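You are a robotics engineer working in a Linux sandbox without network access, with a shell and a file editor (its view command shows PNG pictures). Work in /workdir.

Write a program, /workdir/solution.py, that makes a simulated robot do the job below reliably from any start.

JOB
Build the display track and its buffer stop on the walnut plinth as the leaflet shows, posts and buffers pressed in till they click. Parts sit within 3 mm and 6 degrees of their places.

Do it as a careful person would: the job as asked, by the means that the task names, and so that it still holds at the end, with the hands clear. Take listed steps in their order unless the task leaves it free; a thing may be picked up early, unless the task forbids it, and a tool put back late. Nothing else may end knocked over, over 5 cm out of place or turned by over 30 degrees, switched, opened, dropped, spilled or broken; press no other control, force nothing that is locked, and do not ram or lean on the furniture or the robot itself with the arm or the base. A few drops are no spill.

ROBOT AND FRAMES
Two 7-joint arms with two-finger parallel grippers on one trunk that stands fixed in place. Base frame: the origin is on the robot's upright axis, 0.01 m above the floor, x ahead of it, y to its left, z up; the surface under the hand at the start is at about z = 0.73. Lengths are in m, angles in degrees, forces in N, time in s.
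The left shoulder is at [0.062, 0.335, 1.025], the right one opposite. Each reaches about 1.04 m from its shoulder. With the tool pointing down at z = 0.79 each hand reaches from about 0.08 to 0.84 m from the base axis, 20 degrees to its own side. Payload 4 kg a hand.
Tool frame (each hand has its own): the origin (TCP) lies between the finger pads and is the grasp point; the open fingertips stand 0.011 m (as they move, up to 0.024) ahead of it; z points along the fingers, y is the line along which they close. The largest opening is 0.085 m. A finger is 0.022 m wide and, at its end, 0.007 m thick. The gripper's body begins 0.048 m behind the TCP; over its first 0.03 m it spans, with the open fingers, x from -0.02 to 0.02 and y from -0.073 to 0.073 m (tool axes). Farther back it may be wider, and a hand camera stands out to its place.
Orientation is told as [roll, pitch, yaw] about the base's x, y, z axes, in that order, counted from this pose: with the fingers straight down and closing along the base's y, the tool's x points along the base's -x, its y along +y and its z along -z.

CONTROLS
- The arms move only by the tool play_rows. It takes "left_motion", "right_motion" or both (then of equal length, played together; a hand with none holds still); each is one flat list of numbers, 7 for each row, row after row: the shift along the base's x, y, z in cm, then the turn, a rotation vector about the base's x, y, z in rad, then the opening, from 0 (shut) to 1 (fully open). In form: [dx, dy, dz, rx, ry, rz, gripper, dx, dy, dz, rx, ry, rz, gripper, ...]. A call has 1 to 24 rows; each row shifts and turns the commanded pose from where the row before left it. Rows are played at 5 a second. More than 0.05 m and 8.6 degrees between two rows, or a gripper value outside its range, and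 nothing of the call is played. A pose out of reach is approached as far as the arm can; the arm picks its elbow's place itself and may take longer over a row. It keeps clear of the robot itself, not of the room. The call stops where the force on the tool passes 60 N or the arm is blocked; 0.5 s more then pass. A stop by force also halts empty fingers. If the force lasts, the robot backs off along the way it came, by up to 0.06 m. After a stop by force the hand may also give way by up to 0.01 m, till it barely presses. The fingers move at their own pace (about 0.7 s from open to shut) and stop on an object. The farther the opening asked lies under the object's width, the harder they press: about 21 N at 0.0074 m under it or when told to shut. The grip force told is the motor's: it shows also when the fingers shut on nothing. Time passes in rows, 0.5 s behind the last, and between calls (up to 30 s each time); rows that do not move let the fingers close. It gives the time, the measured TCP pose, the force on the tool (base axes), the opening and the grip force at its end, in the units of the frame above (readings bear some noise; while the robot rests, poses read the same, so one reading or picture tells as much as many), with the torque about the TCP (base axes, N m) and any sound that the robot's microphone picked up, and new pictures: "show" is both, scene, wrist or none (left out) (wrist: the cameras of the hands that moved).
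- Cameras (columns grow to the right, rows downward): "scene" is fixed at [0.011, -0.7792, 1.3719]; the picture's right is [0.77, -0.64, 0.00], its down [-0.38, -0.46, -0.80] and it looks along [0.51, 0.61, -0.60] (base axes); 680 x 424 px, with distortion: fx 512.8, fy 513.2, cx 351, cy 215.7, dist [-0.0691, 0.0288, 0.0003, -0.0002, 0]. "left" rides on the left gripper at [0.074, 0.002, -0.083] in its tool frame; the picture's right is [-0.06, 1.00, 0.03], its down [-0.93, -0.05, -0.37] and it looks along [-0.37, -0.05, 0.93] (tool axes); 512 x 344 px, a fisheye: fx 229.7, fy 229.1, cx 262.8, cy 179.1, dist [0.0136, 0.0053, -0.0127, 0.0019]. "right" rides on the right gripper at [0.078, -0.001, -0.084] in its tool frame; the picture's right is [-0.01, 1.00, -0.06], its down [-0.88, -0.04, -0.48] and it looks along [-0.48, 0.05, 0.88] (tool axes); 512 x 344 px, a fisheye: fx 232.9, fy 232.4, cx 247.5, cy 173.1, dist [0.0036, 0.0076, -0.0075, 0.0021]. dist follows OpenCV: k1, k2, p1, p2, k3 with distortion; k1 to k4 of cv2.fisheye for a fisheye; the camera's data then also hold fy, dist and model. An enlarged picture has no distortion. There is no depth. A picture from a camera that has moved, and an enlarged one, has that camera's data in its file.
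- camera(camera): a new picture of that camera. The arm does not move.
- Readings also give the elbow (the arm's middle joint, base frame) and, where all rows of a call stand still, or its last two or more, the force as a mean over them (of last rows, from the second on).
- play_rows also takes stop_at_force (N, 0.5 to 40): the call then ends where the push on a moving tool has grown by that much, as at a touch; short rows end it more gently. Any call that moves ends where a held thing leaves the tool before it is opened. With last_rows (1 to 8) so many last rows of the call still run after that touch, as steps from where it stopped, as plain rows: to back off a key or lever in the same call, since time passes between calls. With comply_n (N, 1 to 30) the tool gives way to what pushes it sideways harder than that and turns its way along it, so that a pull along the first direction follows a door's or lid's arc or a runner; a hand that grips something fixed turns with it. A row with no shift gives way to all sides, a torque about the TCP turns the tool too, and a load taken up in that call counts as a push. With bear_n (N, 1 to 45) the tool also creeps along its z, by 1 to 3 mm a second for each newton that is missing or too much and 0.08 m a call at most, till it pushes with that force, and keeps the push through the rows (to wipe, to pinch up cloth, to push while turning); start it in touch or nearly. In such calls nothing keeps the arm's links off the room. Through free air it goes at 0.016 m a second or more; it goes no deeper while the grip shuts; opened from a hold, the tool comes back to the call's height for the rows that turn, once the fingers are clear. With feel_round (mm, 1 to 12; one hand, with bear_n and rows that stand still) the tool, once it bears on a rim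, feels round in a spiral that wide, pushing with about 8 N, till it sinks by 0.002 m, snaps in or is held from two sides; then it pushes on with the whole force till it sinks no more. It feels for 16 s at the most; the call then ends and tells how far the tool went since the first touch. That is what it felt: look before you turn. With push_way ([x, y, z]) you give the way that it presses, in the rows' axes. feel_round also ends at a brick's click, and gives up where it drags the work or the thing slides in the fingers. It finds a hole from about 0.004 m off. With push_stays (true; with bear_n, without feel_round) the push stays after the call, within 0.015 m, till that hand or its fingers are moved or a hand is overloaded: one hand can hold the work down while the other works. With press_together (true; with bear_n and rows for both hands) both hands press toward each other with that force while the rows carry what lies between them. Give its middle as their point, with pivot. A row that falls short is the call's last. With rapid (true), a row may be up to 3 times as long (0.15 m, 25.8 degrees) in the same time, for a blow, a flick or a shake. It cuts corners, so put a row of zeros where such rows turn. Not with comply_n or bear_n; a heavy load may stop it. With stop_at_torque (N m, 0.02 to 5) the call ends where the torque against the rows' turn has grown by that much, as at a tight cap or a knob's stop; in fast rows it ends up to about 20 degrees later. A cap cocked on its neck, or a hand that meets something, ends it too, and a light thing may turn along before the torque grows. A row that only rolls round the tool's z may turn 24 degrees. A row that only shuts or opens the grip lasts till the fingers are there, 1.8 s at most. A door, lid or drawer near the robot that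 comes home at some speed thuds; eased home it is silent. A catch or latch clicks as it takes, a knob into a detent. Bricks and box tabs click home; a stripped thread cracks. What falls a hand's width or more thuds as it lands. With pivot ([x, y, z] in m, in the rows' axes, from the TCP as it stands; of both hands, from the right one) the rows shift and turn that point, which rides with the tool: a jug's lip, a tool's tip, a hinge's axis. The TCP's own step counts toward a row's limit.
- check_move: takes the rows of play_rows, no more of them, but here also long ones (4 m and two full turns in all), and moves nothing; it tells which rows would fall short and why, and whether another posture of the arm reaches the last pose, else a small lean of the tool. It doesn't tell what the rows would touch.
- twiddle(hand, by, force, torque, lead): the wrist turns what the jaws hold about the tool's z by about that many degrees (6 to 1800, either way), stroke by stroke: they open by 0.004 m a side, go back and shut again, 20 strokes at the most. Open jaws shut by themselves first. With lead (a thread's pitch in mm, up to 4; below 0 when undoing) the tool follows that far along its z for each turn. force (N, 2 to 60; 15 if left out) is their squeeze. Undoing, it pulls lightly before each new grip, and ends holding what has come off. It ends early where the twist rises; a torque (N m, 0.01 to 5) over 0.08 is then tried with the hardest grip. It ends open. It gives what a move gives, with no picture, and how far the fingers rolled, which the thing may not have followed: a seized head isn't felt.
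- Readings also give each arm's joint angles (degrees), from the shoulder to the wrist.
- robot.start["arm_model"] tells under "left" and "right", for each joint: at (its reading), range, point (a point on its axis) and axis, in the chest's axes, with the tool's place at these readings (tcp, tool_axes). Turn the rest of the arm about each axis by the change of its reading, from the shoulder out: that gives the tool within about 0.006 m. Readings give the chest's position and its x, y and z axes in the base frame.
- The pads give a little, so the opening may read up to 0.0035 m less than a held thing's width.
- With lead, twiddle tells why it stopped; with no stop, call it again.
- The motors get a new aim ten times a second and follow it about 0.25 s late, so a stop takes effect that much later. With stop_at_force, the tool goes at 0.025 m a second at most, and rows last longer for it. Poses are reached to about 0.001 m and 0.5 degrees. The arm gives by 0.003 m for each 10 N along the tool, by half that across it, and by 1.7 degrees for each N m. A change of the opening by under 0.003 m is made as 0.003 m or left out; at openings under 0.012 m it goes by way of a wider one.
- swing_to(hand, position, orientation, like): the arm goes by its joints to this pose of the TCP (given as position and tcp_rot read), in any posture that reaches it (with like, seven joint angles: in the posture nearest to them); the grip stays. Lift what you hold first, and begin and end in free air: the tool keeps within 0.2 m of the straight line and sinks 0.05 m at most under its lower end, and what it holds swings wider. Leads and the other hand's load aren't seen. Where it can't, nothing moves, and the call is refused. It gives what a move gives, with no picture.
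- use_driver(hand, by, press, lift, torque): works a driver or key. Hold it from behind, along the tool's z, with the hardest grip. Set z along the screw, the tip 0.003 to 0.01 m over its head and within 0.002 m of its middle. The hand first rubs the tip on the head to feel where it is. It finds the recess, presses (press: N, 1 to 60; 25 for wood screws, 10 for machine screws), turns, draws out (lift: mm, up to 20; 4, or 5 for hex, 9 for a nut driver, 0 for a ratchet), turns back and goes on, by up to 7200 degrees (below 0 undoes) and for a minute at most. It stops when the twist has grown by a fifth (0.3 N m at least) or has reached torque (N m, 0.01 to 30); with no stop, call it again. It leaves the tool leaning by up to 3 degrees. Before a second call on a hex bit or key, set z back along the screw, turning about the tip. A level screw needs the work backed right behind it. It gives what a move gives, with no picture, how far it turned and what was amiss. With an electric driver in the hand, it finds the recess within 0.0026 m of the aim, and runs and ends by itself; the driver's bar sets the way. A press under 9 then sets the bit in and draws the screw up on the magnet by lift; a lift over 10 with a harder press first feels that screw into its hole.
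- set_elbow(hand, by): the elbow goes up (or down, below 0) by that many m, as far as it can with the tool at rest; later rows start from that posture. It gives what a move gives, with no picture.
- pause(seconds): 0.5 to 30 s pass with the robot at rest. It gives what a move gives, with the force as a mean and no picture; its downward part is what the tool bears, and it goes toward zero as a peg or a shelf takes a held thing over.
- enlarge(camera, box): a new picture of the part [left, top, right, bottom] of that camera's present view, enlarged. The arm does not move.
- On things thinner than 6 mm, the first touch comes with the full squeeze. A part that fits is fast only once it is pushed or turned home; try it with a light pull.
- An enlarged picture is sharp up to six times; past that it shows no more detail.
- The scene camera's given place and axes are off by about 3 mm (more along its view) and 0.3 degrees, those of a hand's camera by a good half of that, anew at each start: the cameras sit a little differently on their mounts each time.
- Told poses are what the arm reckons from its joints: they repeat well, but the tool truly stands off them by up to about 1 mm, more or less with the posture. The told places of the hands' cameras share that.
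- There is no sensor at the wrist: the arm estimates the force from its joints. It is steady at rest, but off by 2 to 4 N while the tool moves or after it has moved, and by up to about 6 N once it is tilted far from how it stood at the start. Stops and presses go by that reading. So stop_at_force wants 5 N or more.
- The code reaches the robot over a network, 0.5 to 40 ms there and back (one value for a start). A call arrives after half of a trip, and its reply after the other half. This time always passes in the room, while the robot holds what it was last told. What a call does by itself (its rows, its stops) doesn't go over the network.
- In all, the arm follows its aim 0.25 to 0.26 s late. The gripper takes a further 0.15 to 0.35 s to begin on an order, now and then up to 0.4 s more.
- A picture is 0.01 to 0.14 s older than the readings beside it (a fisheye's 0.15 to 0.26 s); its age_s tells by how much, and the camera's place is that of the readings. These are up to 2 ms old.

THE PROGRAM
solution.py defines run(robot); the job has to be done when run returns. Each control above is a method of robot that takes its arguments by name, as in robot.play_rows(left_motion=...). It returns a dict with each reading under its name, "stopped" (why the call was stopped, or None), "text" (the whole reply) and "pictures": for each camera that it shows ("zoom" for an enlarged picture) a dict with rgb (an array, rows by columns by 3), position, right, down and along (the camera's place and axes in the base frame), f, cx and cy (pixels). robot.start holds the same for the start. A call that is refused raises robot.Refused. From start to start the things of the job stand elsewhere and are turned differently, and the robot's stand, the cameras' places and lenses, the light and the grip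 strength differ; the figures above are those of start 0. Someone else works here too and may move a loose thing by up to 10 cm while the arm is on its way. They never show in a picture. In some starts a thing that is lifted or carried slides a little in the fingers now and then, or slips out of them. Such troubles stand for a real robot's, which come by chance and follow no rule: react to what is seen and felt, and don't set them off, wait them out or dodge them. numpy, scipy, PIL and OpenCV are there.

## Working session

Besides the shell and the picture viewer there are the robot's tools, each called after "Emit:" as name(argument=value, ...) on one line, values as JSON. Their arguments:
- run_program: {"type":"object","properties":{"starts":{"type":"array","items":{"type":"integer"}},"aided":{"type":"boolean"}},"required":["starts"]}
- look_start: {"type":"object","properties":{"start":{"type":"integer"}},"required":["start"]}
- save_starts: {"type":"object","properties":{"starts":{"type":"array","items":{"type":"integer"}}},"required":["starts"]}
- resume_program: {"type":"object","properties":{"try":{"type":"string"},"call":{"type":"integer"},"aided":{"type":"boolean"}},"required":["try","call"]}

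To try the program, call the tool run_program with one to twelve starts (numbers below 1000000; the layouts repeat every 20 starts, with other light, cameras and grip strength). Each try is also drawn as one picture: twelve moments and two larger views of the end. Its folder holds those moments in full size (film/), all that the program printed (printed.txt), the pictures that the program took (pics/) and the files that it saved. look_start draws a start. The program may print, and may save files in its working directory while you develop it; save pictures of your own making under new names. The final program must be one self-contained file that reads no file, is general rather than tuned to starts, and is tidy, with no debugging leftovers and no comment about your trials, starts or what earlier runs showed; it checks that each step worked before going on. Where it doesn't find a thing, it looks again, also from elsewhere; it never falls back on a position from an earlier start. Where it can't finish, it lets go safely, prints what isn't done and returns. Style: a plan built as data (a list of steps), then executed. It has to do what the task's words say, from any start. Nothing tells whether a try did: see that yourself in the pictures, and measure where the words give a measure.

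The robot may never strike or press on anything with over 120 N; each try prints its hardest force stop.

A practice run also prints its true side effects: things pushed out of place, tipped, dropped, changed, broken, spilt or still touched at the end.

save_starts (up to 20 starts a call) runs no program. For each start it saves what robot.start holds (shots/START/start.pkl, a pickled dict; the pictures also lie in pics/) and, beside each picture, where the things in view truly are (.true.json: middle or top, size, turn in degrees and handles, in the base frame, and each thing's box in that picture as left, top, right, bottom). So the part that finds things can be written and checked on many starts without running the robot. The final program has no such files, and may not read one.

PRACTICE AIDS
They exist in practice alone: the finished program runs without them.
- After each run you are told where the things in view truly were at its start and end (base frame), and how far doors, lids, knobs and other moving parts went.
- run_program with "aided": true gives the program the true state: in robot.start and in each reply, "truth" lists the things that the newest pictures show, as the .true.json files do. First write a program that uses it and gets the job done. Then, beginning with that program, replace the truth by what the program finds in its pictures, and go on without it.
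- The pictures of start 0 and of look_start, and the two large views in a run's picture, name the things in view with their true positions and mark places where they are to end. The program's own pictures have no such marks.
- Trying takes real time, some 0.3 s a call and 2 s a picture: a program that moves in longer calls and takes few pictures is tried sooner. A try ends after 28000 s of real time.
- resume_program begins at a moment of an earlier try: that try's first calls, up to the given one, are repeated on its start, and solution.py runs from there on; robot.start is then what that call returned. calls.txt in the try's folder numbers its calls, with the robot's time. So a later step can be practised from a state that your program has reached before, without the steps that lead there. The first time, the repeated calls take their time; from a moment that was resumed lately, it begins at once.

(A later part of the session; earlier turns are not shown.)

```bash
cd /workdir && cat src/60_search.py | sed -n 150,262p; cat dev/dbg.py
```

```text
def find_plinth(views, rough_table):
    """The plinth and the kit's scale, from views of both hands."""
    def sized(plinth, scale, eye):
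        """The plinth at another scale, but looking the same from the eye."""
        farther = scale * MM / plinth.shape.size - 1
        return Thing("plinth", plinth_shape(scale), shifted(plinth.pose, (plinth.place - eye) * farther))

    options = []
    for view in views:
        chart = Chart(view, rough_table)
        guesses = [found for scale in np.arange(0.9, 1.17, 0.025)
                   for found in chart.candidates("plinth", plinth_shape(scale), 1, reach=0.6)]
        seen, _ = best_fit(fit(guess.at(turned(guess.pose, Z, spin)), [view], spread(6, np.array([0.3, 0.3, 1.5])))
                           for guess, _ in best_few(guesses) for spin in HALF)
        if seen:
            options += [fit(sized(seen, scale, view.eye), views, spread(2.5, 0.4)) for scale in np.arange(0.9, 1.11, 0.01)]
    plinth, score = best_fit(options)
    note("plinth", score)
    if score < 0.48:
        raise Setback("the plinth was not found")
    return plinth, plinth.shape.size / MM


def leaflet_sides(pose, views, known):
    """Where the white face of a leaflet at about that pose ends, to the right and to the left."""
    aside, heights = np.arange(-300, 301) * MM, np.arange(15, 220, 5) * MM
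    face = apply(pose, heights[:, None, None] * np.array([0.53, 0, 1]) + aside[:, None] * Y)
    total, count = 0, 10
    for view in views:
        shown = view.shows(face.reshape(-1, 3), known).reshape(face.shape[:2])
        shown = shown[:, 4:] & shown[:, :-4]
        white = np.log(view.sample(face).min(axis=2) + 8)
        total += (np.clip(white[:, 4:] - white[:, :-4], -0.15, 0.15) * shown).sum(axis=0)
        count += shown.sum(axis=0)
    steps, aside = total / count, aside[2:-2]
    widths = aside - aside[:, None]
    merits = (steps[:, None] - steps) * (np.abs(widths - 400 * MM) < 38 * MM)
    return aside[list(np.unravel_index(merits.argmax(), merits.shape))]


def find_leaflet(views, table, known):
    """The leaflet, which stands along the back of the table, behind the first of the known things."""
    def fitted(scale, pose, doubt):
        return fit(Thing("leaflet", leaflet_shape(scale), pose), views, doubt * (1, 1, 0.1, 0.1, 0.1, 1), known, pose[:3, :3])

    foot = TABLE.corners[:, 0].max() - leaflet_shape(1).corners[:, 0].max()
    middle = apply(inverse(table.pose), known[0].place)[1]
    leaflet, _ = best_fit(fitted(scale, table.pose @ frame((foot, middle + aside * MM, 0)), sliding(14, 1))
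                          for scale, aside in itertools.product((0.96, 1, 1.04), range(-90, 91, 30)))
    right, left = leaflet_sides(leaflet.pose, views, known)
    leaflet, score = fitted((left - right) / (400 * MM), leaflet.pose @ frame((left + right) / 2 * Y), sliding(4, 0.5))
    note("leaflet", score, leaflet.shape.size, ps(inverse(table.pose) @ leaflet.pose))
    if score < 0.25:
        raise Setback("the leaflet was not found")
    return leaflet


def draped(thing, eye, room):
    """The thing slid along the line of sight and tilted until it lies as low as the things under it allow."""
    ray, middle = (eye - thing.middle) / (eye - thing.middle)[2], thing.middle
    skin = apply(thing.pose, thing.shape.skin(4 * MM))
    lengthwise = np.linalg.svd((skin - middle) * (1, 1, 0), full_matrices=False)[2][0]
    tilts = [(pitch, roll) for pitch in (0, -4, 4, -9, 9, -16, 16, -25, 25) for roll in (0, -20, 20)]
    options = [(lift + 0.15 * (abs(pitch) + abs(roll)), lift, pitch, roll)
               for lift in range(-12, 90, 2) for pitch, roll in tilts]
    for _, lift, pitch, roll in sorted(options):
        tilt = turned(turned(frame(), lengthwise, roll, middle), np.cross(Z, lengthwise), pitch, middle)
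        move = shifted(tilt, lift * MM * ray)
        if room.gap_to(apply(move, skin), 0, -2 * MM) >= -2 * MM:
            return thing.at(shifted(move, MM * ray) @ thing.pose)
    return thing


def in_slot(guess, view, bench):
    """The guess in its stand, whichever way round fits the view better, and its score."""
    return best_fit(fit(guess.at(guess.pose @ turn(Z, spin)), [view], sliding(3, 1), bench.things()) for spin in HALF)


def identify(guess, views, bench, heaped):
    """The guess in whichever of its look-alike poses fits the views best, and its score.

    If heaped, it may lie on top of other things.
    """
    def evidence(option):
        """Of two poses that fit, the one that explains more edges is the better; but a rail's edges are all alike."""
        thing, score = option
        if thing.kind == "rail":
            return score
        return (score - 0.25) * sum(probe(thing, view, MM, known).shares.sum() for view in views)

    kind, known, eye = KINDS[guess.kind], bench.things(), views[0].eye
    ray = (eye - guess.middle) / (eye - guess.middle)[2]
    nearest = max(kind.ups, key=lambda up: guess.pose[2, :3] @ up)
    ahead = turn(Z, heading((guess.pose @ inverse(resting(guess.shape, nearest)))[:3, 0]))
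    options = [fit(guess, views, kind.doubt(3, 7), known, ahead[:3, :3])] if views[1:] else []
    for up in kind.ups:
        for spin in NONE if kind.round and abs(up[2]) == 1 else kind.turns:
            flat = guess.at(frame(bench.height * Z) @ ahead @ turn(Z, spin) @ resting(guess.shape, up))
            flat.pose = shifted(flat.pose, guess.middle - flat.middle + (flat.middle - guess.middle)[2] * ray)
            sunk = -Room(known).gap_to(apply(flat.pose, flat.shape.skin(4 * MM)), 0, -7 * MM)
            if sunk < 7 * MM:
                options.append(fit(flat, views, kind.doubt(0.7, 1), known, ahead[:3, :3]))
            if sunk > 2 * MM and heaped:
                options.append(fit(draped(flat, eye, bench.room()), views, kind.doubt(3, 7), known, ahead[:3, :3]))
    options = [fit(thing, views, kind.doubt(1 + heaped, 2 + 3 * heaped) * 0.7, known, ahead[:3, :3])
               for thing, _ in sorted(options, key=evidence)[-3:]]
    thing, score = max(options, key=evidence, default=(guess, 0))
    in_sight = max(view.shows(apply(thing.pose, thing.shape.core()), known).mean() for view in views)
    return thing, score * min(1, 0.3 + in_sight)


import glob,pickle,sys,time
exec(''.join(open(f).read() for f in sorted(glob.glob('/workdir/src/*.py'))))
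np.set_printoptions(precision=2,suppress=True,linewidth=170)
def rpose(l,h): return frame(l[h+'_position'],Rotation.from_euler('xyz',l[h+'_tcp_rot'],degrees=True).as_matrix()@FINGERS_DOWN[:3,:3])
def load(paths,mounts):
    V={}
    for p in paths:
        for t,pic,l,tr in pickle.load(open(p,'rb')):
            h=min((h for h in HANDS if h+'_position' in l),key=lambda h:np.linalg.norm(np.array(l[h+'_position'])-pic['position']))
            v=View(pic,mounts[h],[Thing('fingers',finger_shape(round(l[h+'_gripper_width']*1000)),rpose(l,h))]); v.hand=h; v.tool=rpose(l,h); v.truth=tr
            V[t]=v
    return V
def draw(things,v,others=(),k=1,crop=False,label=''):
    im=cv2.resize(v.picture['rgb'][:,:,::-1].copy(),None,fx=k,fy=k,interpolation=cv2.INTER_CUBIC); al=[]
    for t in things:
        p=probe(t,v,1.2*MM,[o for o in others if o is not t])
        if not len(p.points): continue
        w=p.match(np.zeros(len(p.points)),.3*MM)[1]
        for u,a in zip((v.project(p.points)+.5)*k-.5,w):
            cv2.circle(im,tuple(int(c*16) for c in u),14,(0,int(255*min(1,2*a)),int(255*min(1,2-2*a))) if a>.25 else (255,0,255),-1,cv2.LINE_AA,4); al.append(u)
    if crop and al:
        al=np.array(al); c=(al.min(0)+al.max(0))/2; r=(al.max(0)-al.min(0)).max()/2*1.25
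        im=cv2.warpAffine(im,np.array([[256/r,0,256-256/r*c[0]],[0,256/r,256-256/r*c[1]]]),(512,512),flags=cv2.INTER_CUBIC)
    cv2.putText(im,label,(3,14),0,.5,(0,0,0),3); cv2.putText(im,label,(3,14),0,.5,(0,255,255),1)
    return im
def sheet(ims,n=4,out='/tmp/m.png',k=1):
    H=max(i.shape[0] for i in ims);W=max(i.shape[1] for i in ims)
    ims=[np.pad(i,((0,H-i.shape[0]),(0,W-i.shape[1]),(0,0))) for i in ims]
    n=min(n,len(ims))
    while len(ims)%n: ims.append(ims[0]*0)
    im=np.vstack([np.hstack(ims[r:r+n]) for r in range(0,len(ims),n)])
    cv2.imwrite(out,cv2.resize(im,None,fx=k,fy=k,interpolation=cv2.INTER_AREA))
def ps(T): return f"{T[:3,3]*1000} {Rotation.from_matrix(T[:3,:3]).as_euler('xyz',degrees=True)}"
def dataset(ids=None):
    exec(open('dev/aid.py').read(),globals())
    for i,(p,P,s,off,T) in sorted(pickle.load(open('dev/data.pkl','rb')).items()):
        if ids and i not in ids: continue
        V=load([p],{h:Mount(off[h],.7*MM) for h in HANDS})
        yield i,V,truth_bench(T,Bench(Thing('plinth',plinth_shape(s),P),s))
note=lambda *a:None
def unpack(p): return View(p[0],Mount(p[1],.7*MM),[Thing('fingers',finger_shape(85),p[2])])
_SH=lru_cache(None)(lambda k,s:(leaflet_shape if k=='leaflet' else KINDS[k].shape)(s))
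_B={}
def seen(paths):
    for p in paths:
        for n,e in enumerate(pickle.load(open(p,'rb'))):
            k=[Thing(a,_SH(a,s),P) for a,P,s in e['known']]
            if p not in _B: _B[p]=Bench(k[0],e['known'][0][2])
            b=copy(_B[p]); b.plinth=k[0]; b.table=Thing('table',TABLE,e['table']); b.loose=k[1:]
            e.update(b=b,guess=Thing(e['kind'],b.shapes[e['kind']],e['pose']),view=unpack(e['view']),close=unpack(e['close']),tag=p.split('start')[1].split('/')[0]+f'.{n}')
            yield e
def pics(d,pat):
    import json
    for f in sorted(glob.glob(f'{d}/pics/{pat}.json')):
        if '.true' in f or '/000_' in f: continue
        p=json.load(open(f)); p['rgb']=cv2.imread(f[:-4]+'png')[:,:,::-1].copy(); yield p
def firsts(d):
    return [View(next(pics(d,'*_'+h)),Mount(),[Thing('fingers',finger_shape(85),frame((.38,.22*s,1.06))@turn(Y,-15)@FINGERS_DOWN)]) for h,s in(('left',1),('right',-1))]
def offline(d,n):
    src=open('/workdir/dev/e6.py').read(); exec(src[src.index('def restore'):src.index('def resumed')]+src[src.index('def plan_note'):src.index('class suppress')].replace(' note(',' print('),globals())
    start,states=pickle.load(open(f'/workdir/runs/{d}/states.pkl','rb'))
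    class R: pass
    R.start=start; B=Builder(R); return B,restore(B,states[n]),PLAN[[s.name for s in PLAN].index(states[n]['tag'])]
```

```bash
cd /workdir; awk '/STEP sleeper 5 call 167/{q=1} q' runs/070_start166/trace.txt | head -40 | cut -c1-220
```

```text
STEP sleeper 5 call 167 state 4 cpu 49 rss 346 missing {}
PLAN sleeper at [541.09 402.74 751.78] up [ 0.   -0.02  1.  ] left lean 1 c11 -> left lean 0 c10  
  #168 t245 l n4 d[0. 0. 0.]  -> [525.7  69.1 834.2] F[-1.1 -1.9 -0.8] w28.7 g0.0 J7 -33.7 | 
  #170 t248 l n12 d[ 14.27 332.91 -14.1 ]  -> [539.8 402.2 820.2] F[-0.3 -0.8 -0.9] w28.7 g0.1 J7 61.5 | 
  fit29 sleeper 0.84 moved [ 0.57 -0.17  0.49] [-0.21  0.53  0.07]
  #172 t249 l n2 d[  1.31   0.18 -14.5 ]  -> [540.7 402.5 805.8] F[0.2 0.1 0. ] w28.7 g0.0 J7 61.3 | 
  #173 t250 l n1 d[  0.8   -0.09 -30.19] {'stop_at_force': 8} -> [541.7 402.1 775.7] F[0.3 0.5 0.2] w28.7 g0.0 J7 60.1 | 
  #174 t253 l n5 d[0. 0. 0.]  -> [541.6 402.2 775.5] F[0.2 0.3 0.7] w14.8 g59.6 J7 60.1 | 
  #175 t254 l n6 d[ 0.  0. 45.]  -> [542.  402.4 821.4] F[-1.7 -0.5 -2.3] w14.8 g60.0 J7 61.9 | 
  #177 t258 l n18 d[ -13.1  -373.6    -3.16]  -> [528.6  28.1 818. ] F[ 1.   0.6 -0.1] w0.0 g48.3 J7 -37.1 | stopped in row 17 (left hand): the held thing left the tool; the commanded pose is now the measured one
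PRINT sleeper 5: the sleeper slipped out of the fingers
  #178 t259 l n1 d[0. 0. 0.]  -> [528.7  28.1 818.1] F[ 1.   0.7 -0.2] w0.0 g47.8 J7 -37.1 | 
  #179 t261 l n4 d[0. 0. 0.]  -> [528.7  28.1 818.1] F[ 1.   0.6 -0.2] w11.9 g0.0 J7 -37.1 | 
  #180 t261 r n1 d[0. 0. 0.]  -> [ 320.8 -500.2  984.9] F[ 0.2 -0.3 -0.4] w85.3 g0.1 J7 123.5 | 
  #182 t264 l n8 d[-43.42  31.49 183.95]  -> [ 485.    59.9 1002.4] F[ 0.9  0.5 -1.9] w11.9 g0.1 J7 -35.1 | 
  #183 t266 l n6 d[0. 0. 0.]  -> [ 485.1   59.9 1002.3] F[ 0.9  0.4 -1.8] w85.3 g0.1 J7 -35.1 | 
  fit30 work 0.81 moved [ 0.06 -1.11 -0.06] [-0.21 -0.05 -0.12]
STEP sleeper 5 call 184 state 5 cpu 51 rss 346 missing {'sleeper': 1}
  #186 t268 l n4 d[  2.18 -32.97 -18.43]  -> [487.6  26.8 983.8] F[-1.  -0.5 -0.5] w85.3 g0.1 J7 -38.1 | 
J sleeper slot0 score 0.80 at [529.05  27.47 767.21] up [ 0.04 -0.    1.  ] n0
  #191 t270 l n8 d[-61.77 -23.58 -78.2 ]  -> [425.8   2.6 906.5] F[ 0.5  1.3 -0.8] w85.3 g0.2 J7 -47.9 | 
J sleeper slot2 score 0.76 at [528.85  27.46 765.93] up [-0. -0.  1.] n0
  #194 t274 l n11 d[ 33.05 148.72   2.91]  -> [458.9 151.7 908.6] F[ 1.2 -0.3 -1.1] w85.3 g0.0 J7 46.6 | 
J sleeper slot0 score 0.77 at [528.21  27.78 766.6 ] up [-0.01  0.    1.  ] n0
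  #199 t277 l n8 d[  15.04 -121.93   23.67]  -> [473.9  29.3 932. ] F[ 0.1  0.  -1.6] w85.3 g0.0 J7 15.4 | 
J sleeper slot2 score 0.69 at [528.82  27.18 765.12] up [0. 0. 1.] n0
  #202 t279 l n3 d[-13.93 -15.31  18.32]  -> [460.   14.5 950.9] F[-0.4  1.1 -0.7] w85.3 g0.0 J7 15.2 | 
J sleeper slot0 score 0.73 at [528.22  26.88 765.88] up [-0.01 -0.    1.  ] n0
  #207 t282 l n8 d[ 14.68 121.76 -60.25]  -> [474.7 136.6 890.1] F[ 1.3  0.  -0.7] w85.3 g0.1 J7 22.9 | 
J sleeper slot2 score 0.66 at [528.61  27.44 764.68] up [0. 0. 1.] n0
FOUND state 6
PLAN sleeper at [486.26 537.59 751.18] up [0.01 0.03 1.  ] left lean 2 c11 -> left lean 0 c10  
  #209 t286 l n6 d[0. 0. 0.]  -> [474.7 136.5 890.1] F[ 1.3  0.  -0.7] w28.4 g0.0 J7 22.9 | 
  #211 t290 l n18 d[ 11.57 399.16 -70.61]  -> [485.6 535.  820.1] F[ 0.  -0.7 -0.4] w28.7 g0.0 J7 -16.5 | 
  fit31 sleeper 0.81 moved [-0.08  0.06  0.62] [-0.87  0.26  0.21]
  #213 t291 l n2 d[  0.17   1.3  -14.35]  -> [486.3 535.9 805.4] F[ 1.4  1.1 -0.7] w28.7 g0.1 J7 -16.7 | 
  #214 t293 l n1 d[ -0.01   1.45 -30.26] {'stop_at_force': 8} -> [485.8 537.4 775. ] F[-0.2  0.4 -1. ] w28.7 g0.2 J7 -17.6 | 
  #215 t295 l n5 d[0. 0. 0.]  -> [485.8 537.4 775.2] F[-0.1  1.5 -0.2] w14.8 g60.1 J7 -17.6 | 
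  #216 t297 l n6 d[ 0.  0. 45.]  -> [485.9 537.3 820.9] F[ 0.4 -1.6 -1.8] w14.8 g59.9 J7 -15.5 | 
  #218 t302 l n24 d[  36.59 -431.5    32.73]  -> [523.4 105.6 852.8] F[-0.5 -1.1 -1.4] w14.8 g60.0 J7 79.2 | 
```

```bash
cd /workdir && cat src/10_shapes.py
```

```text
# --------------------------------------------------------------------------
# Shapes: drawn in mm at the kit's nominal size, then scaled
# --------------------------------------------------------------------------

class Shape:
    """A solid made of convex pieces, with the edges that a camera can see on it."""

    def __init__(self, scale=1.0, spacing=2.5):
        self.size = scale * MM
        self.spacing = spacing
        self.pieces = []
        self.planes = []
        self.points = np.zeros((0, 3))
        self.tangents = np.zeros((0, 3))
        self.flanks = []

    @property
    def corners(self):
        return np.vstack(self.pieces)

    def solid(self, corners):
        corners = np.array(corners, float) * self.size
        self.pieces.append(corners)
        self.planes.append(np.unique(ConvexHull(corners).equations.round(7), axis=0))
        return self

    def _mark(self, points, tangents):
        self.points = np.vstack([self.points, points * self.size])
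        self.tangents = np.vstack([self.tangents, unit(tangents)])
        return self

    def line(self, a, b):
        a, b = np.array(a, float), np.array(b, float)
        count = int(max(2, round(2 * np.sqrt(np.linalg.norm(b - a) / self.spacing) ** 1.3)))
        along = (np.arange(count)[:, None] + 0.75) / (count + 0.5)
        return self._mark(a + along * (b - a), np.tile(b - a, (count, 1)))

    def loop(self, corners):
        for a, b in zip(corners, corners[1:] + corners[:1]):
            self.line(a, b)
        return self

    def ring(self, centre, radius, across=(X, Y), count=12):
        phase = np.linspace(0, 2 * np.pi, count, endpoint=False)[:, None]
        u, v = across
        return self._mark(np.array(centre) + radius * (np.cos(phase) * u + np.sin(phase) * v),
                          np.cos(phase) * v - np.sin(phase) * u)

    def block(self, xs, ys, zs):
        return self.solid(list(itertools.product(xs, ys, zs)))

    def cut(self, outline, thickness):
        """The edges of a board of that thickness (along y) with that (x, z) outline."""
        half = thickness / 2
        for y in (-half, half):
            self.loop([(x, y, z) for x, z in outline])
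        for x, z in outline:
            self.line((x, -half, z), (x, half, z))
        return self

    def board(self, length, width, zs):
        x, (low, high) = length / 2, zs
        self.block((-x, x), (-width / 2, width / 2), zs)
        return self.cut([(-x, low), (x, low), (x, high), (-x, high)], width)

    def lathe(self, profile, x=0.0):
        """A turned solid along z from (radius, z) pairs."""
        phase = np.linspace(0, 2 * np.pi, 16, endpoint=False)
        for radius, z in profile:
            self.ring((x, 0, z), radius, count=int(8 + 2 * radius))
        for (r0, z0), (r1, z1) in zip(profile, profile[1:]):
            if z1 > z0:
                self.solid([(x + r * np.cos(p), r * np.sin(p), z)
                            for r, z in ((r0, z0), (r1, z1)) for p in phase])
            if r0 == r1:
                heights = np.linspace(z0 + 0.6, z1 - 0.6, int(2 + z1 - z0))
                self.flanks.append((x * self.size, r0 * self.size, heights * self.size))
        return self

    def edges(self, eye):
        """Edge points and tangents, with the outlines of round pieces as seen from the eye."""
        points, tangents = [self.points], [self.tangents]
        for x, radius, heights in self.flanks:
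            away = np.hypot(eye[0] - x, eye[1])
            if away > 2 * radius:
                for side in (-1, 1):
                    phase = np.arctan2(eye[1], eye[0] - x) + side * np.arccos(radius / away)
                    foot = np.array([x + radius * np.cos(phase), radius * np.sin(phase), 0])
                    points.append(foot + heights[:, None] * Z)
                    tangents.append(np.tile(Z, (len(heights), 1)))
        return np.vstack(points), np.vstack(tangents)

    def hides(self, points, eye, swell):
        """Which points the solid, swollen by that much, hides from the eye."""
        hidden = np.zeros(len(points), bool)
        ends, corners = np.vstack([points, eye]), self.corners
        if np.any(ends.min(axis=0) > corners.max(axis=0) + swell) or np.any(ends.max(axis=0) < corners.min(axis=0) - swell):
            return hidden
        for planes in self.planes:
            here = points @ planes[:, :3].T + planes[:, 3] - swell
            there = planes[:, :3] @ eye + planes[:, 3] - swell
            crossing = here / (here - there + 1e-15)
            enter = np.where(here > 0, np.where(there > 0, 2, crossing), 0).max(axis=1)
            leave = np.where((here <= 0) & (there > 0), crossing, 1).min(axis=1)
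            hidden |= enter < leave
        return hidden

    def distance(self, points):
        """A lower bound on each point's distance from the solid; negative inside."""
        return np.min([(points @ p[:, :3].T + p[:, 3]).max(axis=-1) for p in self.planes], axis=0)

    @lru_cache(maxsize=None)
    def skin(self, pitch):
        """Points all over the surface, about a pitch apart."""
        cloud = []
        for corners in self.pieces:
            for a, b, c in corners[ConvexHull(corners).simplices]:
                count = int(max(np.linalg.norm([a - b, b - c, c - a], axis=1)) / pitch) + 1
                i, j = np.array([(i, j) for i in range(count + 1) for j in range(count + 1 - i)]).T
                cloud.append(a + np.outer(i / count, b - a) + np.outer(j / count, c - a))
        cloud = np.vstack([self.corners] + cloud)
        return cloud[np.unique(np.floor(cloud / pitch), axis=0, return_index=True)[1]]

    @lru_cache(maxsize=None)
    def core(self):
        """Points spread evenly through the inside."""
        low, high = self.corners.min(axis=0), self.corners.max(axis=0)
        cloud = low + qmc.Halton(3, scramble=False).random(1000) * (high - low)
        return cloud[self.distance(cloud) < -1.5 * MM][:48]


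POCKETS = (-140, -96, -52, -8, 36, 80)
POCKET_DEPTH = 4.7
POST_TOP, BEAM_OVER_POST, BUFFER_TOP = np.array([(2, 0, 66), (-10, 0, 70), (0, 0, 17.5)]) * MM
TABLE = Shape().block((0, 490), (0, 2000), (-200, 0))
CORNERS = ((-1, -1), (1, -1), (1, 1), (-1, 1))
PEG = [(2, -9), (3, -7.8), (3, 0)]


@lru_cache(maxsize=None)
def plinth_shape(scale):
    shape = Shape(scale, 6).board(340, 140, (-20, 0))
    for x in POCKETS:
        shape.loop([(x + a * 8.4, b * 56.4, 0) for a, b in CORNERS])
    for x, y in itertools.product((120, 148), (-52, 52)):
        shape.ring((x, y, 0), 3.15)
    return shape


def sleeper_shape(scale):
    shape = Shape(scale).block((-56, 56), (-8, 8), (-8, 2))
    for xs in ((-56, -40.2), (-31.8, 31.8), (40.2, 56)):
        shape.block(xs, (-8, 8), (-8, 8))
    half = [(56, -8), (56, 8), (40.2, 8), (39.3, 2), (32.7, 2), (31.8, 8)]
    shape.cut(half + [(-x, z) for x, z in half[::-1]], 16)
    for x in (-43, -29, 29, 43):
        shape.ring((x, 0, 8.1), 1.2, count=10)
    return shape


def rail_shape(scale):
    """The lower edge of the head does not show from above, so it is drawn a little under it."""
    shape = Shape(scale, 1.5).board(264, 6, (-9, 4)).block((-132, 132), (-4, 4), (4, 9))
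    top, under = ([(132 * a, y * b, z) for a, b in CORNERS] for y, z in ((4, 9), (3.6, 4)))
    for corner in top:
        shape.line(corner, corner - 5 * Z)
    return shape.loop(top).loop(under)


def post_shape(scale):
    shape = Shape(scale)
    for outline in ([(-24, 0), (24, 0), (24, 11), (9.8, 52), (-24, 52)],
                    [(-24, 0), (-17.3, 0), (-17.3, 66), (-24, 66)],
                    [(-2.7, 11), (24, 11), (5, 66), (-2.7, 66)]):
        shape.solid([(x, y, z) for x, z in outline for y in (-6, 6)])
    shape.cut([(-24, 0), (24, 0), (24, 11), (5, 66), (-2.7, 66), (-2.7, 52),
               (-17.3, 52), (-17.3, 66), (-24, 66)], 12)
    return shape.lathe(PEG, -14).lathe(PEG, 14)


def beam_shape(scale):
    shape = Shape(scale).block((-66, 66), (-7, 7), (-7, 11))
    for xs in ((-66, -58.3), (-45.7, 45.7), (58.3, 66)):
        shape.block(xs, (-7, 7), (-11, 11))
    half = [(66, 11), (66, -11), (58.3, -11), (58.3, -7), (45.7, -7), (45.7, -11)]
    shape.cut(half + [(-x, z) for x, z in half[::-1]], 14)
    for x in (-30, 30):
        shape.ring((x, 7, 0), 3.2, (X, Z), 16)
    return shape.ring((0, 0, 11), 3.2, count=16)


def buffer_shape(scale):
    return Shape(scale).lathe(PEG + [(7.5, 0), (7.5, 2), (6, 3), (6, 12), (10, 13), (10, 16), (7, 17.5)])


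def lantern_shape(scale):
    shape = Shape(scale).lathe(PEG + [(7, 0), (7, 19), (2.5, 24), (2.5, 28)])
    return shape.ring((0, 0, 6), 7, count=22).ring((0, 0, 15), 7, count=22)


def holder_shape(scale):
    shape = Shape(scale, 5).board(130, 130, (-16, 0))
    for y in (-50, 0, 50):
        shape.ring((42, y, 0), 3.4)
    return shape


def rest_shape(scale):
    shape = Shape(scale).block((-60, 60), (-29, 29), (-12, -6))
    for near, far in ((-29, -22.5), (-15.5, 15.5), (22.5, 29)):
        shape.block((-60, 60), (near, far), (-12, 0))
        for x in (-60, 60):
            shape.line((x, near, 0), (x, far, 0))
    for y in (-29, 29):
        shape.line((-60, y, 0), (60, y, 0))
    return shape.loop([(-60, -29, -12), (60, -29, -12), (60, 29, -12), (-60, 29, -12)])


def leaflet_shape(scale):
    """The leaning board and its stand; the origin is the middle of its foot, x points behind it."""
    shape = Shape(scale, 4).line((0, -200, 3), (0, 200, 3))
    for y in (-200, 200):
        shape.line((0, y, 3), (134, y, 253))
    return shape.solid([(x, y, z) for x, z in ((0, 0), (0, 3), (142, 268), (184, 0)) for y in (-200, 200)])


def wrist_shape(camera):
    """The gripper's body, the wrist and both cameras on it, with room to spare."""
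    shape = Shape().lathe([(50, -365), (50, -190), (43, -150), (43, -95)])
    shape.block((-60, -28), (-23, 23), (-126, -77)).block((30, 85), (-50, 50), (-175, -128))
    x, y, z = camera / MM
    return shape.block((35, x + 28), (y - 21, y + 21), (z - 45, z + 9))


@lru_cache(maxsize=None)
def finger_shape(opening):
    """The palm, the fingers and their links in the tool frame, at an opening in whole mm."""
    shape, gap, tip = Shape(), opening / 2, fingertip(opening * MM) / MM
    knuckle = 64 + min(10, 0.17 * opening)
    shape.solid([(x, y * side, z) for x in (-23, 23) for y, z in ((25, -46), (46, -80), (46, -96)) for side in (-1, 1)])
    for side in (-1, 1):
        shape.block((-11, 11), (side * gap, side * (gap + 7)), (tip - 38, tip))
        shape.block((-8, 8), (side * (gap + 6), side * (gap + 13.5)), (tip - 42, tip - 6))
        shape.solid([(x, side * y, z) for x in (-18, 18) for y, z in
                     ((gap + 1, tip - 38), (gap + 13, tip - 38), (7, -84), (19, -84))])
        shape.solid([(x, side * y, z) for x in (-15, 15) for y, z in
                     ((gap + 10, tip - 39), (gap + 30, tip - 45), (knuckle, tip - 89), (knuckle, tip - 97), (30, -84))])
    return shape


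def fingertip(opening):
    """How far the fingertips stand ahead of the TCP at that opening."""
    return np.sqrt(0.0572 ** 2 - (opening / 2 - 0.0055) ** 2) - 0.0329
```

```bash
cd /workdir && awk '/STEP buffer 1 call 474/{q=1} q' runs/070_start162/trace.txt | grep -v "^bear\|^lined\|^missing" | head -70 | cut -c1-230; cat runs/070_start162/printed.txt
```

```text
STEP buffer 1 call 474 state 14 cpu 98 rss 334 missing {}
PLAN buffer at [ 596.44 -255.67  756.82] up [0.98 0.   0.19] left lean 19 c35 -> left lean 30 c25  
  #476 t682 r n19 d[-275.4  -488.    103.04]  -> [ 320.2 -498.9  989.1] F[-0.1  1.   1.8] w21.6 g0.1 J7 123.3 | 
  #477 t684 l n4 d[0. 0. 0.]  -> [321.2 500.  988.9] F[ 0.6  0.  -0.6] w29.9 g0.1 J7 104.4 | 
  #479 t689 l n24 d[ 256.33 -723.46 -169.01]  -> [ 577.9 -222.3  819.5] F[ 1.4  1.3 -1.9] w29.9 g0.0 J7 0.8 | 
  #480 t690 l n2 d[0. 0. 0.]  -> [ 577.7 -221.6  820.5] F[ 0.1 -0.2 -1.9] w29.9 g0.0 J7 0.7 | 
  fit153 buffer 0.01 moved [ 0.28  0.07 -0.01] [0.02 0.   0.04]
  fit154 buffer 0.01 moved [2.07 1.28 0.02] [-0.07 -0.   -0.17]
  #483 t695 l n24 d[-257.7   721.6   167.84]  -> [321.3 500.2 989.1] F[ 0.6 -0.6 -0.2] w29.9 g0.0 J7 104.7 | 
  #484 t696 l n2 d[0. 0. 0.]  -> [321.3 499.7 988.8] F[ 1.2 -0.1 -1.4] w29.9 g0.0 J7 104.3 | 
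  #486 t699 r n13 d[292.91 186.43  -1.63]  -> [ 613.  -312.5  987.5] F[-0.2  1.3  0.7] w21.6 g0.1 J7 89.5 | 
  #487 t702 r n6 d[0. 0. 0.]  -> [ 612.9 -312.6  987.7] F[-0.2  1.2  0.7] w85.2 g0.0 J7 89.5 | 
  #494 t707 r n7 d[-105.26   48.3   -37.45]  -> [ 507.5 -264.6  949.8] F[-1.2 -0.1  0.6] w85.2 g0.1 J7 62.6 | 
  #499 t710 r n8 d[  37.9  -131.46  -38.94]  -> [ 545.  -396.2  911.3] F[-0.1  2.5  0.3] w85.2 g0.1 J7 129.3 | 
FOUND state 15
PLAN buffer at [ 546.54 -259.87  756.98] up [ 0.98 -0.    0.18] right lean 4 c2 -> right lean 4 c1  STOP [509.09 -65.84 761.97] [  0.   -78.69   0.  ]
  #504 t723 r n6 d[0. 0. 0.]  -> [ 545.1 -396.1  911.2] F[-0.1  2.3  0.2] w34.8 g0.1 J7 129.3 | 
  #506 t725 r n8 d[  7.69 122.29 -90.12]  -> [ 553.  -274.   820.7] F[-1.   2.2  1.3] w34.8 g0.1 J7 103.6 | 
  fit155 buffer 0.62 moved [-0.2  -0.06 -0.25] [-0.18 -0.07  0.04]
  fit156 buffer 0.62 moved [-0.19 -0.09 -0.3 ] [-0.22 -0.09  0.04]
  #508 t726 r n2 d[ -0.72   1.15 -15.15]  -> [ 552.4 -273.   805.8] F[-0.8  1.8  0.7] w34.8 g0.0 J7 103.3 | 
  #509 t728 r n1 d[ -1.25   2.37 -29.78] {'stop_at_force': 8} -> [ 551.  -270.5  776. ] F[-0.4  1.9  1.5] w34.8 g0.1 J7 103.0 | 
  #510 t730 r n5 d[0. 0. 0.]  -> [ 551.1 -270.5  776.3] F[-0.2  1.9  1.8] w20.4 g32.8 J7 103.0 | 
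  #511 t732 r n6 d[ 0.  0. 45.]  -> [ 551.7 -270.6  821.7] F[0.3 2.  1.1] w20.4 g32.4 J7 104.6 | 
  #512 t732 r n2 d[0. 0. 0.]  -> [ 551.4 -270.5  821.3] F[0.2 2.  1.2] w20.4 g33.2 J7 104.6 | 
  fit157 buffer 0.81 moved [-0.06  0.64 -0.26] [-0.12 -0.17 -0.57]
  #515 t737 r n18 d[-58.71 204.66   6.43]  -> [492.2 -65.3 827.4] F[-0.2  1.  -0.2] w20.4 g32.6 J7 -15.8 | 
  #516 t741 r n19 d[  0.49  -0.54 -54.67] {'stop_at_force': 6} -> [491.4 -65.  776.2] F[-1.   0.5  2.7] w20.4 g32.4 J7 -14.2 | stopped in row 19 (right hand): FORCE's line, as far along as the tool got
  #517 t743 r n4 d[0. 0. 0.]  -> [491.4 -65.  776.2] F[-0.5  0.7  1.9] w34.8 g0.0 J7 -14.2 | 
  #518 t745 r n6 d[-3.06 -0.18 44.9 ]  -> [489.1 -65.  821.2] F[-0.5  0.6  0.9] w35.2 g0.1 J7 -16.0 | 
  #520 t747 r n8 d[-26.33   8.91 169.95]  -> [462.1 -56.4 991.7] F[-0.2  0.7  0.9] w34.8 g0.0 J7 -25.7 | 
  #521 t749 r n6 d[0. 0. 0.]  -> [462.2 -56.5 991.2] F[-0.3  0.4  0.2] w85.2 g0.1 J7 -25.7 | 
J buffer slot0 score 0.68 at [502.72 -64.46 755.98] up [ 0.98 -0.    0.19] n0
  #529 t757 r n7 d[-99.19  42.49 -80.34]  -> [363.1 -14.  910.8] F[-1.9 -0.1  1.8] w85.2 g0.1 J7 -75.0 | 
J buffer slot0 score 0.31 at [555.69  95.93 789.24] up [ 0.97 -0.01  0.22] n0
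  #536 t764 r n10 d[ 38.26 -98.97  27.33]  -> [ 402.2 -113.1  937.7] F[0.6 0.3 0.7] w85.2 g0.0 J7 -32.5 | 
FOUND state 16
PLAN buffer at [502.72 -64.46 755.98] up [ 0.98 -0.    0.19] left lean 4 c7 -> left lean 15 c10  
  #540 t770 r n19 d[ -82.2  -386.9    50.64]  -> [ 319.8 -500.3  988.8] F[-0.3  1.6  0.8] w85.2 g0.0 J7 129.4 | 
  #541 t772 l n4 d[0. 0. 0.]  -> [321.2 500.  988.6] F[ 0.3  2.6 -2.3] w35.2 g0.1 J7 104.4 | 
  #543 t777 l n20 d[ 159.6  -564.36 -168.94]  -> [480.9 -65.4 819.2] F[ 0.6  1.4 -2.3] w35.2 g0.0 J7 -52.9 | 
  fit158 buffer 0.67 moved [-0.4   0.05  0.85] [-0.   -0.25  0.  ]
  #545 t778 l n2 d[  0.46   0.04 -14.22]  -> [481.8 -64.8 805.4] F[-0.4  0.7 -0.4] w35.2 g0.0 J7 -53.3 | 
  #546 t779 l n1 d[  1.75   0.47 -29.87] {'stop_at_force': 8} -> [483.3 -64.3 774.9] F[-0.1  0.2  1.6] w35.2 g0.1 J7 -53.7 | 
  #547 t781 l n5 d[0. 0. 0.]  -> [483.3 -64.2 775.1] F[-0.1  0.4  2.1] w20.4 g32.7 J7 -53.7 | 
  #548 t783 l n6 d[ 0.  0. 45.]  -> [483.7 -64.6 820.9] F[-1.   0.8 -1.5] w20.4 g33.2 J7 -52.6 | 
  #550 t787 l n18 d[162.41 115.3   41.51]  -> [646.3  51.2 862. ] F[ 1.6  0.5 -1.5] w20.4 g33.0 J7 45.2 | 
  fit159 work 0.62 moved [-0.83 -0.58 -0.61] [-0.24  0.18  0.08]
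  fit160 beam 0.91 moved [-0.15 -0.03  0.19] [ 0.02  0.01 -0.06]
  fit161 buffer 0.76 moved [ 0.01  0.03 -0.14] [-0.01 -0.01 -0.68]
  #552 t789 l n4 d[ -1.12  -0.36 -17.72]  -> [645.1  50.4 844.2] F[ 0.3  0.2 -0.1] w20.4 g32.9 J7 44.5 | 
  fit162 work 0.65 moved [ 0.13  0.41 -0.48] [-0.25  0.22  0.05]
  fit163 beam 0.92 moved [-0.07 -0.01  0.12] [-0.1   0.01 -0.11]
  #555 t795 r n24 d[136.07 453.08  66.56]  -> [ 456.1  -47.4 1054.7] F[-0.7 -0.3 -1.4] w85.2 g0.0 J7 94.5 | 
  #556 t797 r n5 d[ 67.5   0.  -67.5]  -> [523.6 -47.1 987.6] F[0.5 0.1 0.6] w85.2 g0.1 J7 52.7 | 
  fit164 work 0.69 moved [ 0.88 -0.77 -0.73] [-0.14 -0.18 -0.02]
  fit165 buffer 0.74 moved [ 0.26 -0.01  0.88] [ 0.1   0.02 -0.15]
  #558 t800 r n7 d[0. 0. 0.]  -> [523.4 -46.7 987.9] F[0.4 0.6 0.3] w0.0 g24.0 J7 52.4 | 
  #560 t806 r n24 d[ 78.59  -5.61 -80.6 ]  -> [602.5 -51.9 906.6] F[0.  1.5 0.5] w0.0 g24.3 J7 -81.0 | 
  #561 t810 r n21 d[ 62.21  -4.44 -63.81]  -> [643.6 -54.3 863.2] F[ 2.4  3.  -0.5] w0.0 g24.0 J7 -175.3 | right hand out of reach, approached as far as the arm can: row 13 (row 13: joint 7 at its end (1 is at the shoulder); short
NO ROUTE right [643.6 -54.3 863.2] [-130.3   30.1  -21.2] [664.2  -56.74 843.5 ] [-180.     60.    -78.44]
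  #563 t813 r n14 d[-243.6  -245.7   145.14]  -> [ 400.7 -300.3 1009. ] F[ 1.8  2.2 -1.3] w0.0 g24.2 J7 -146.6 | 
  #564 t824 r n1 d[0 0 0]  -> [ 399.8 -299.8 1008.8] F[-0.5  1.6  1.5] w0.0 g23.6 J7 15.2 | 
  #566 t828 r n19 d[ 264.4   243.06 -165.3 ]  -> [665.2 -57.2 843.2] F[ 1.6  2.  -0.6] w0.0 g24.3 J7 -66.3 | 
  #567 t830 r n5 d[ -3.47  16.97 -10.  ]  -> [661.4 -39.8 833.3] F[3.1 3.6 0. ] w0.0 g24.0 J7 -65.9 | 
  #568 t831 r n4 d[-2.17  7.37  0.11] {'stop_at_force': 8} -> [659.8 -32.4 833.5] F[ 2.3  4.1 -0.3] w0.0 g24.4 J7 -66.0 | 
  #569 t832 l n2 d[ 0.42 -2.55  0.12]  -> [645.4  48.  844.5] F[ 0.   0.1 -1.4] w20.4 g32.8 J7 43.9 | 
  #570 t833 l n2 d[ 0.47 -2.12 -0.16]  -> [645.7  46.  844.5] F[-0.8  0.6 -2.2] w20.4 g33.0 J7 43.7 | 
  #571 t835 l n6 d[ 1.13 -5.53  0.07]  -> [647.   42.8 844.1] F[-0.5  4.2  0.2] w20.4 g32.9 J7 43.5 | 
  #572 t836 l n2 d[0. 0. 0.]  -> [647.1  42.8 844.1] F[-0.4  4.1  0.2] w20.4 g33.0 J7 43.5 | 
post 2: the fingertips did not meet the part
post 2: the post is not in its seat
buffer 2: no buffer was found
buffer 2: no buffer was found
buffer 2: no buffer was found
Stopped: buffer 2 could not be fitted. Not done: buffer 2, lantern.
```

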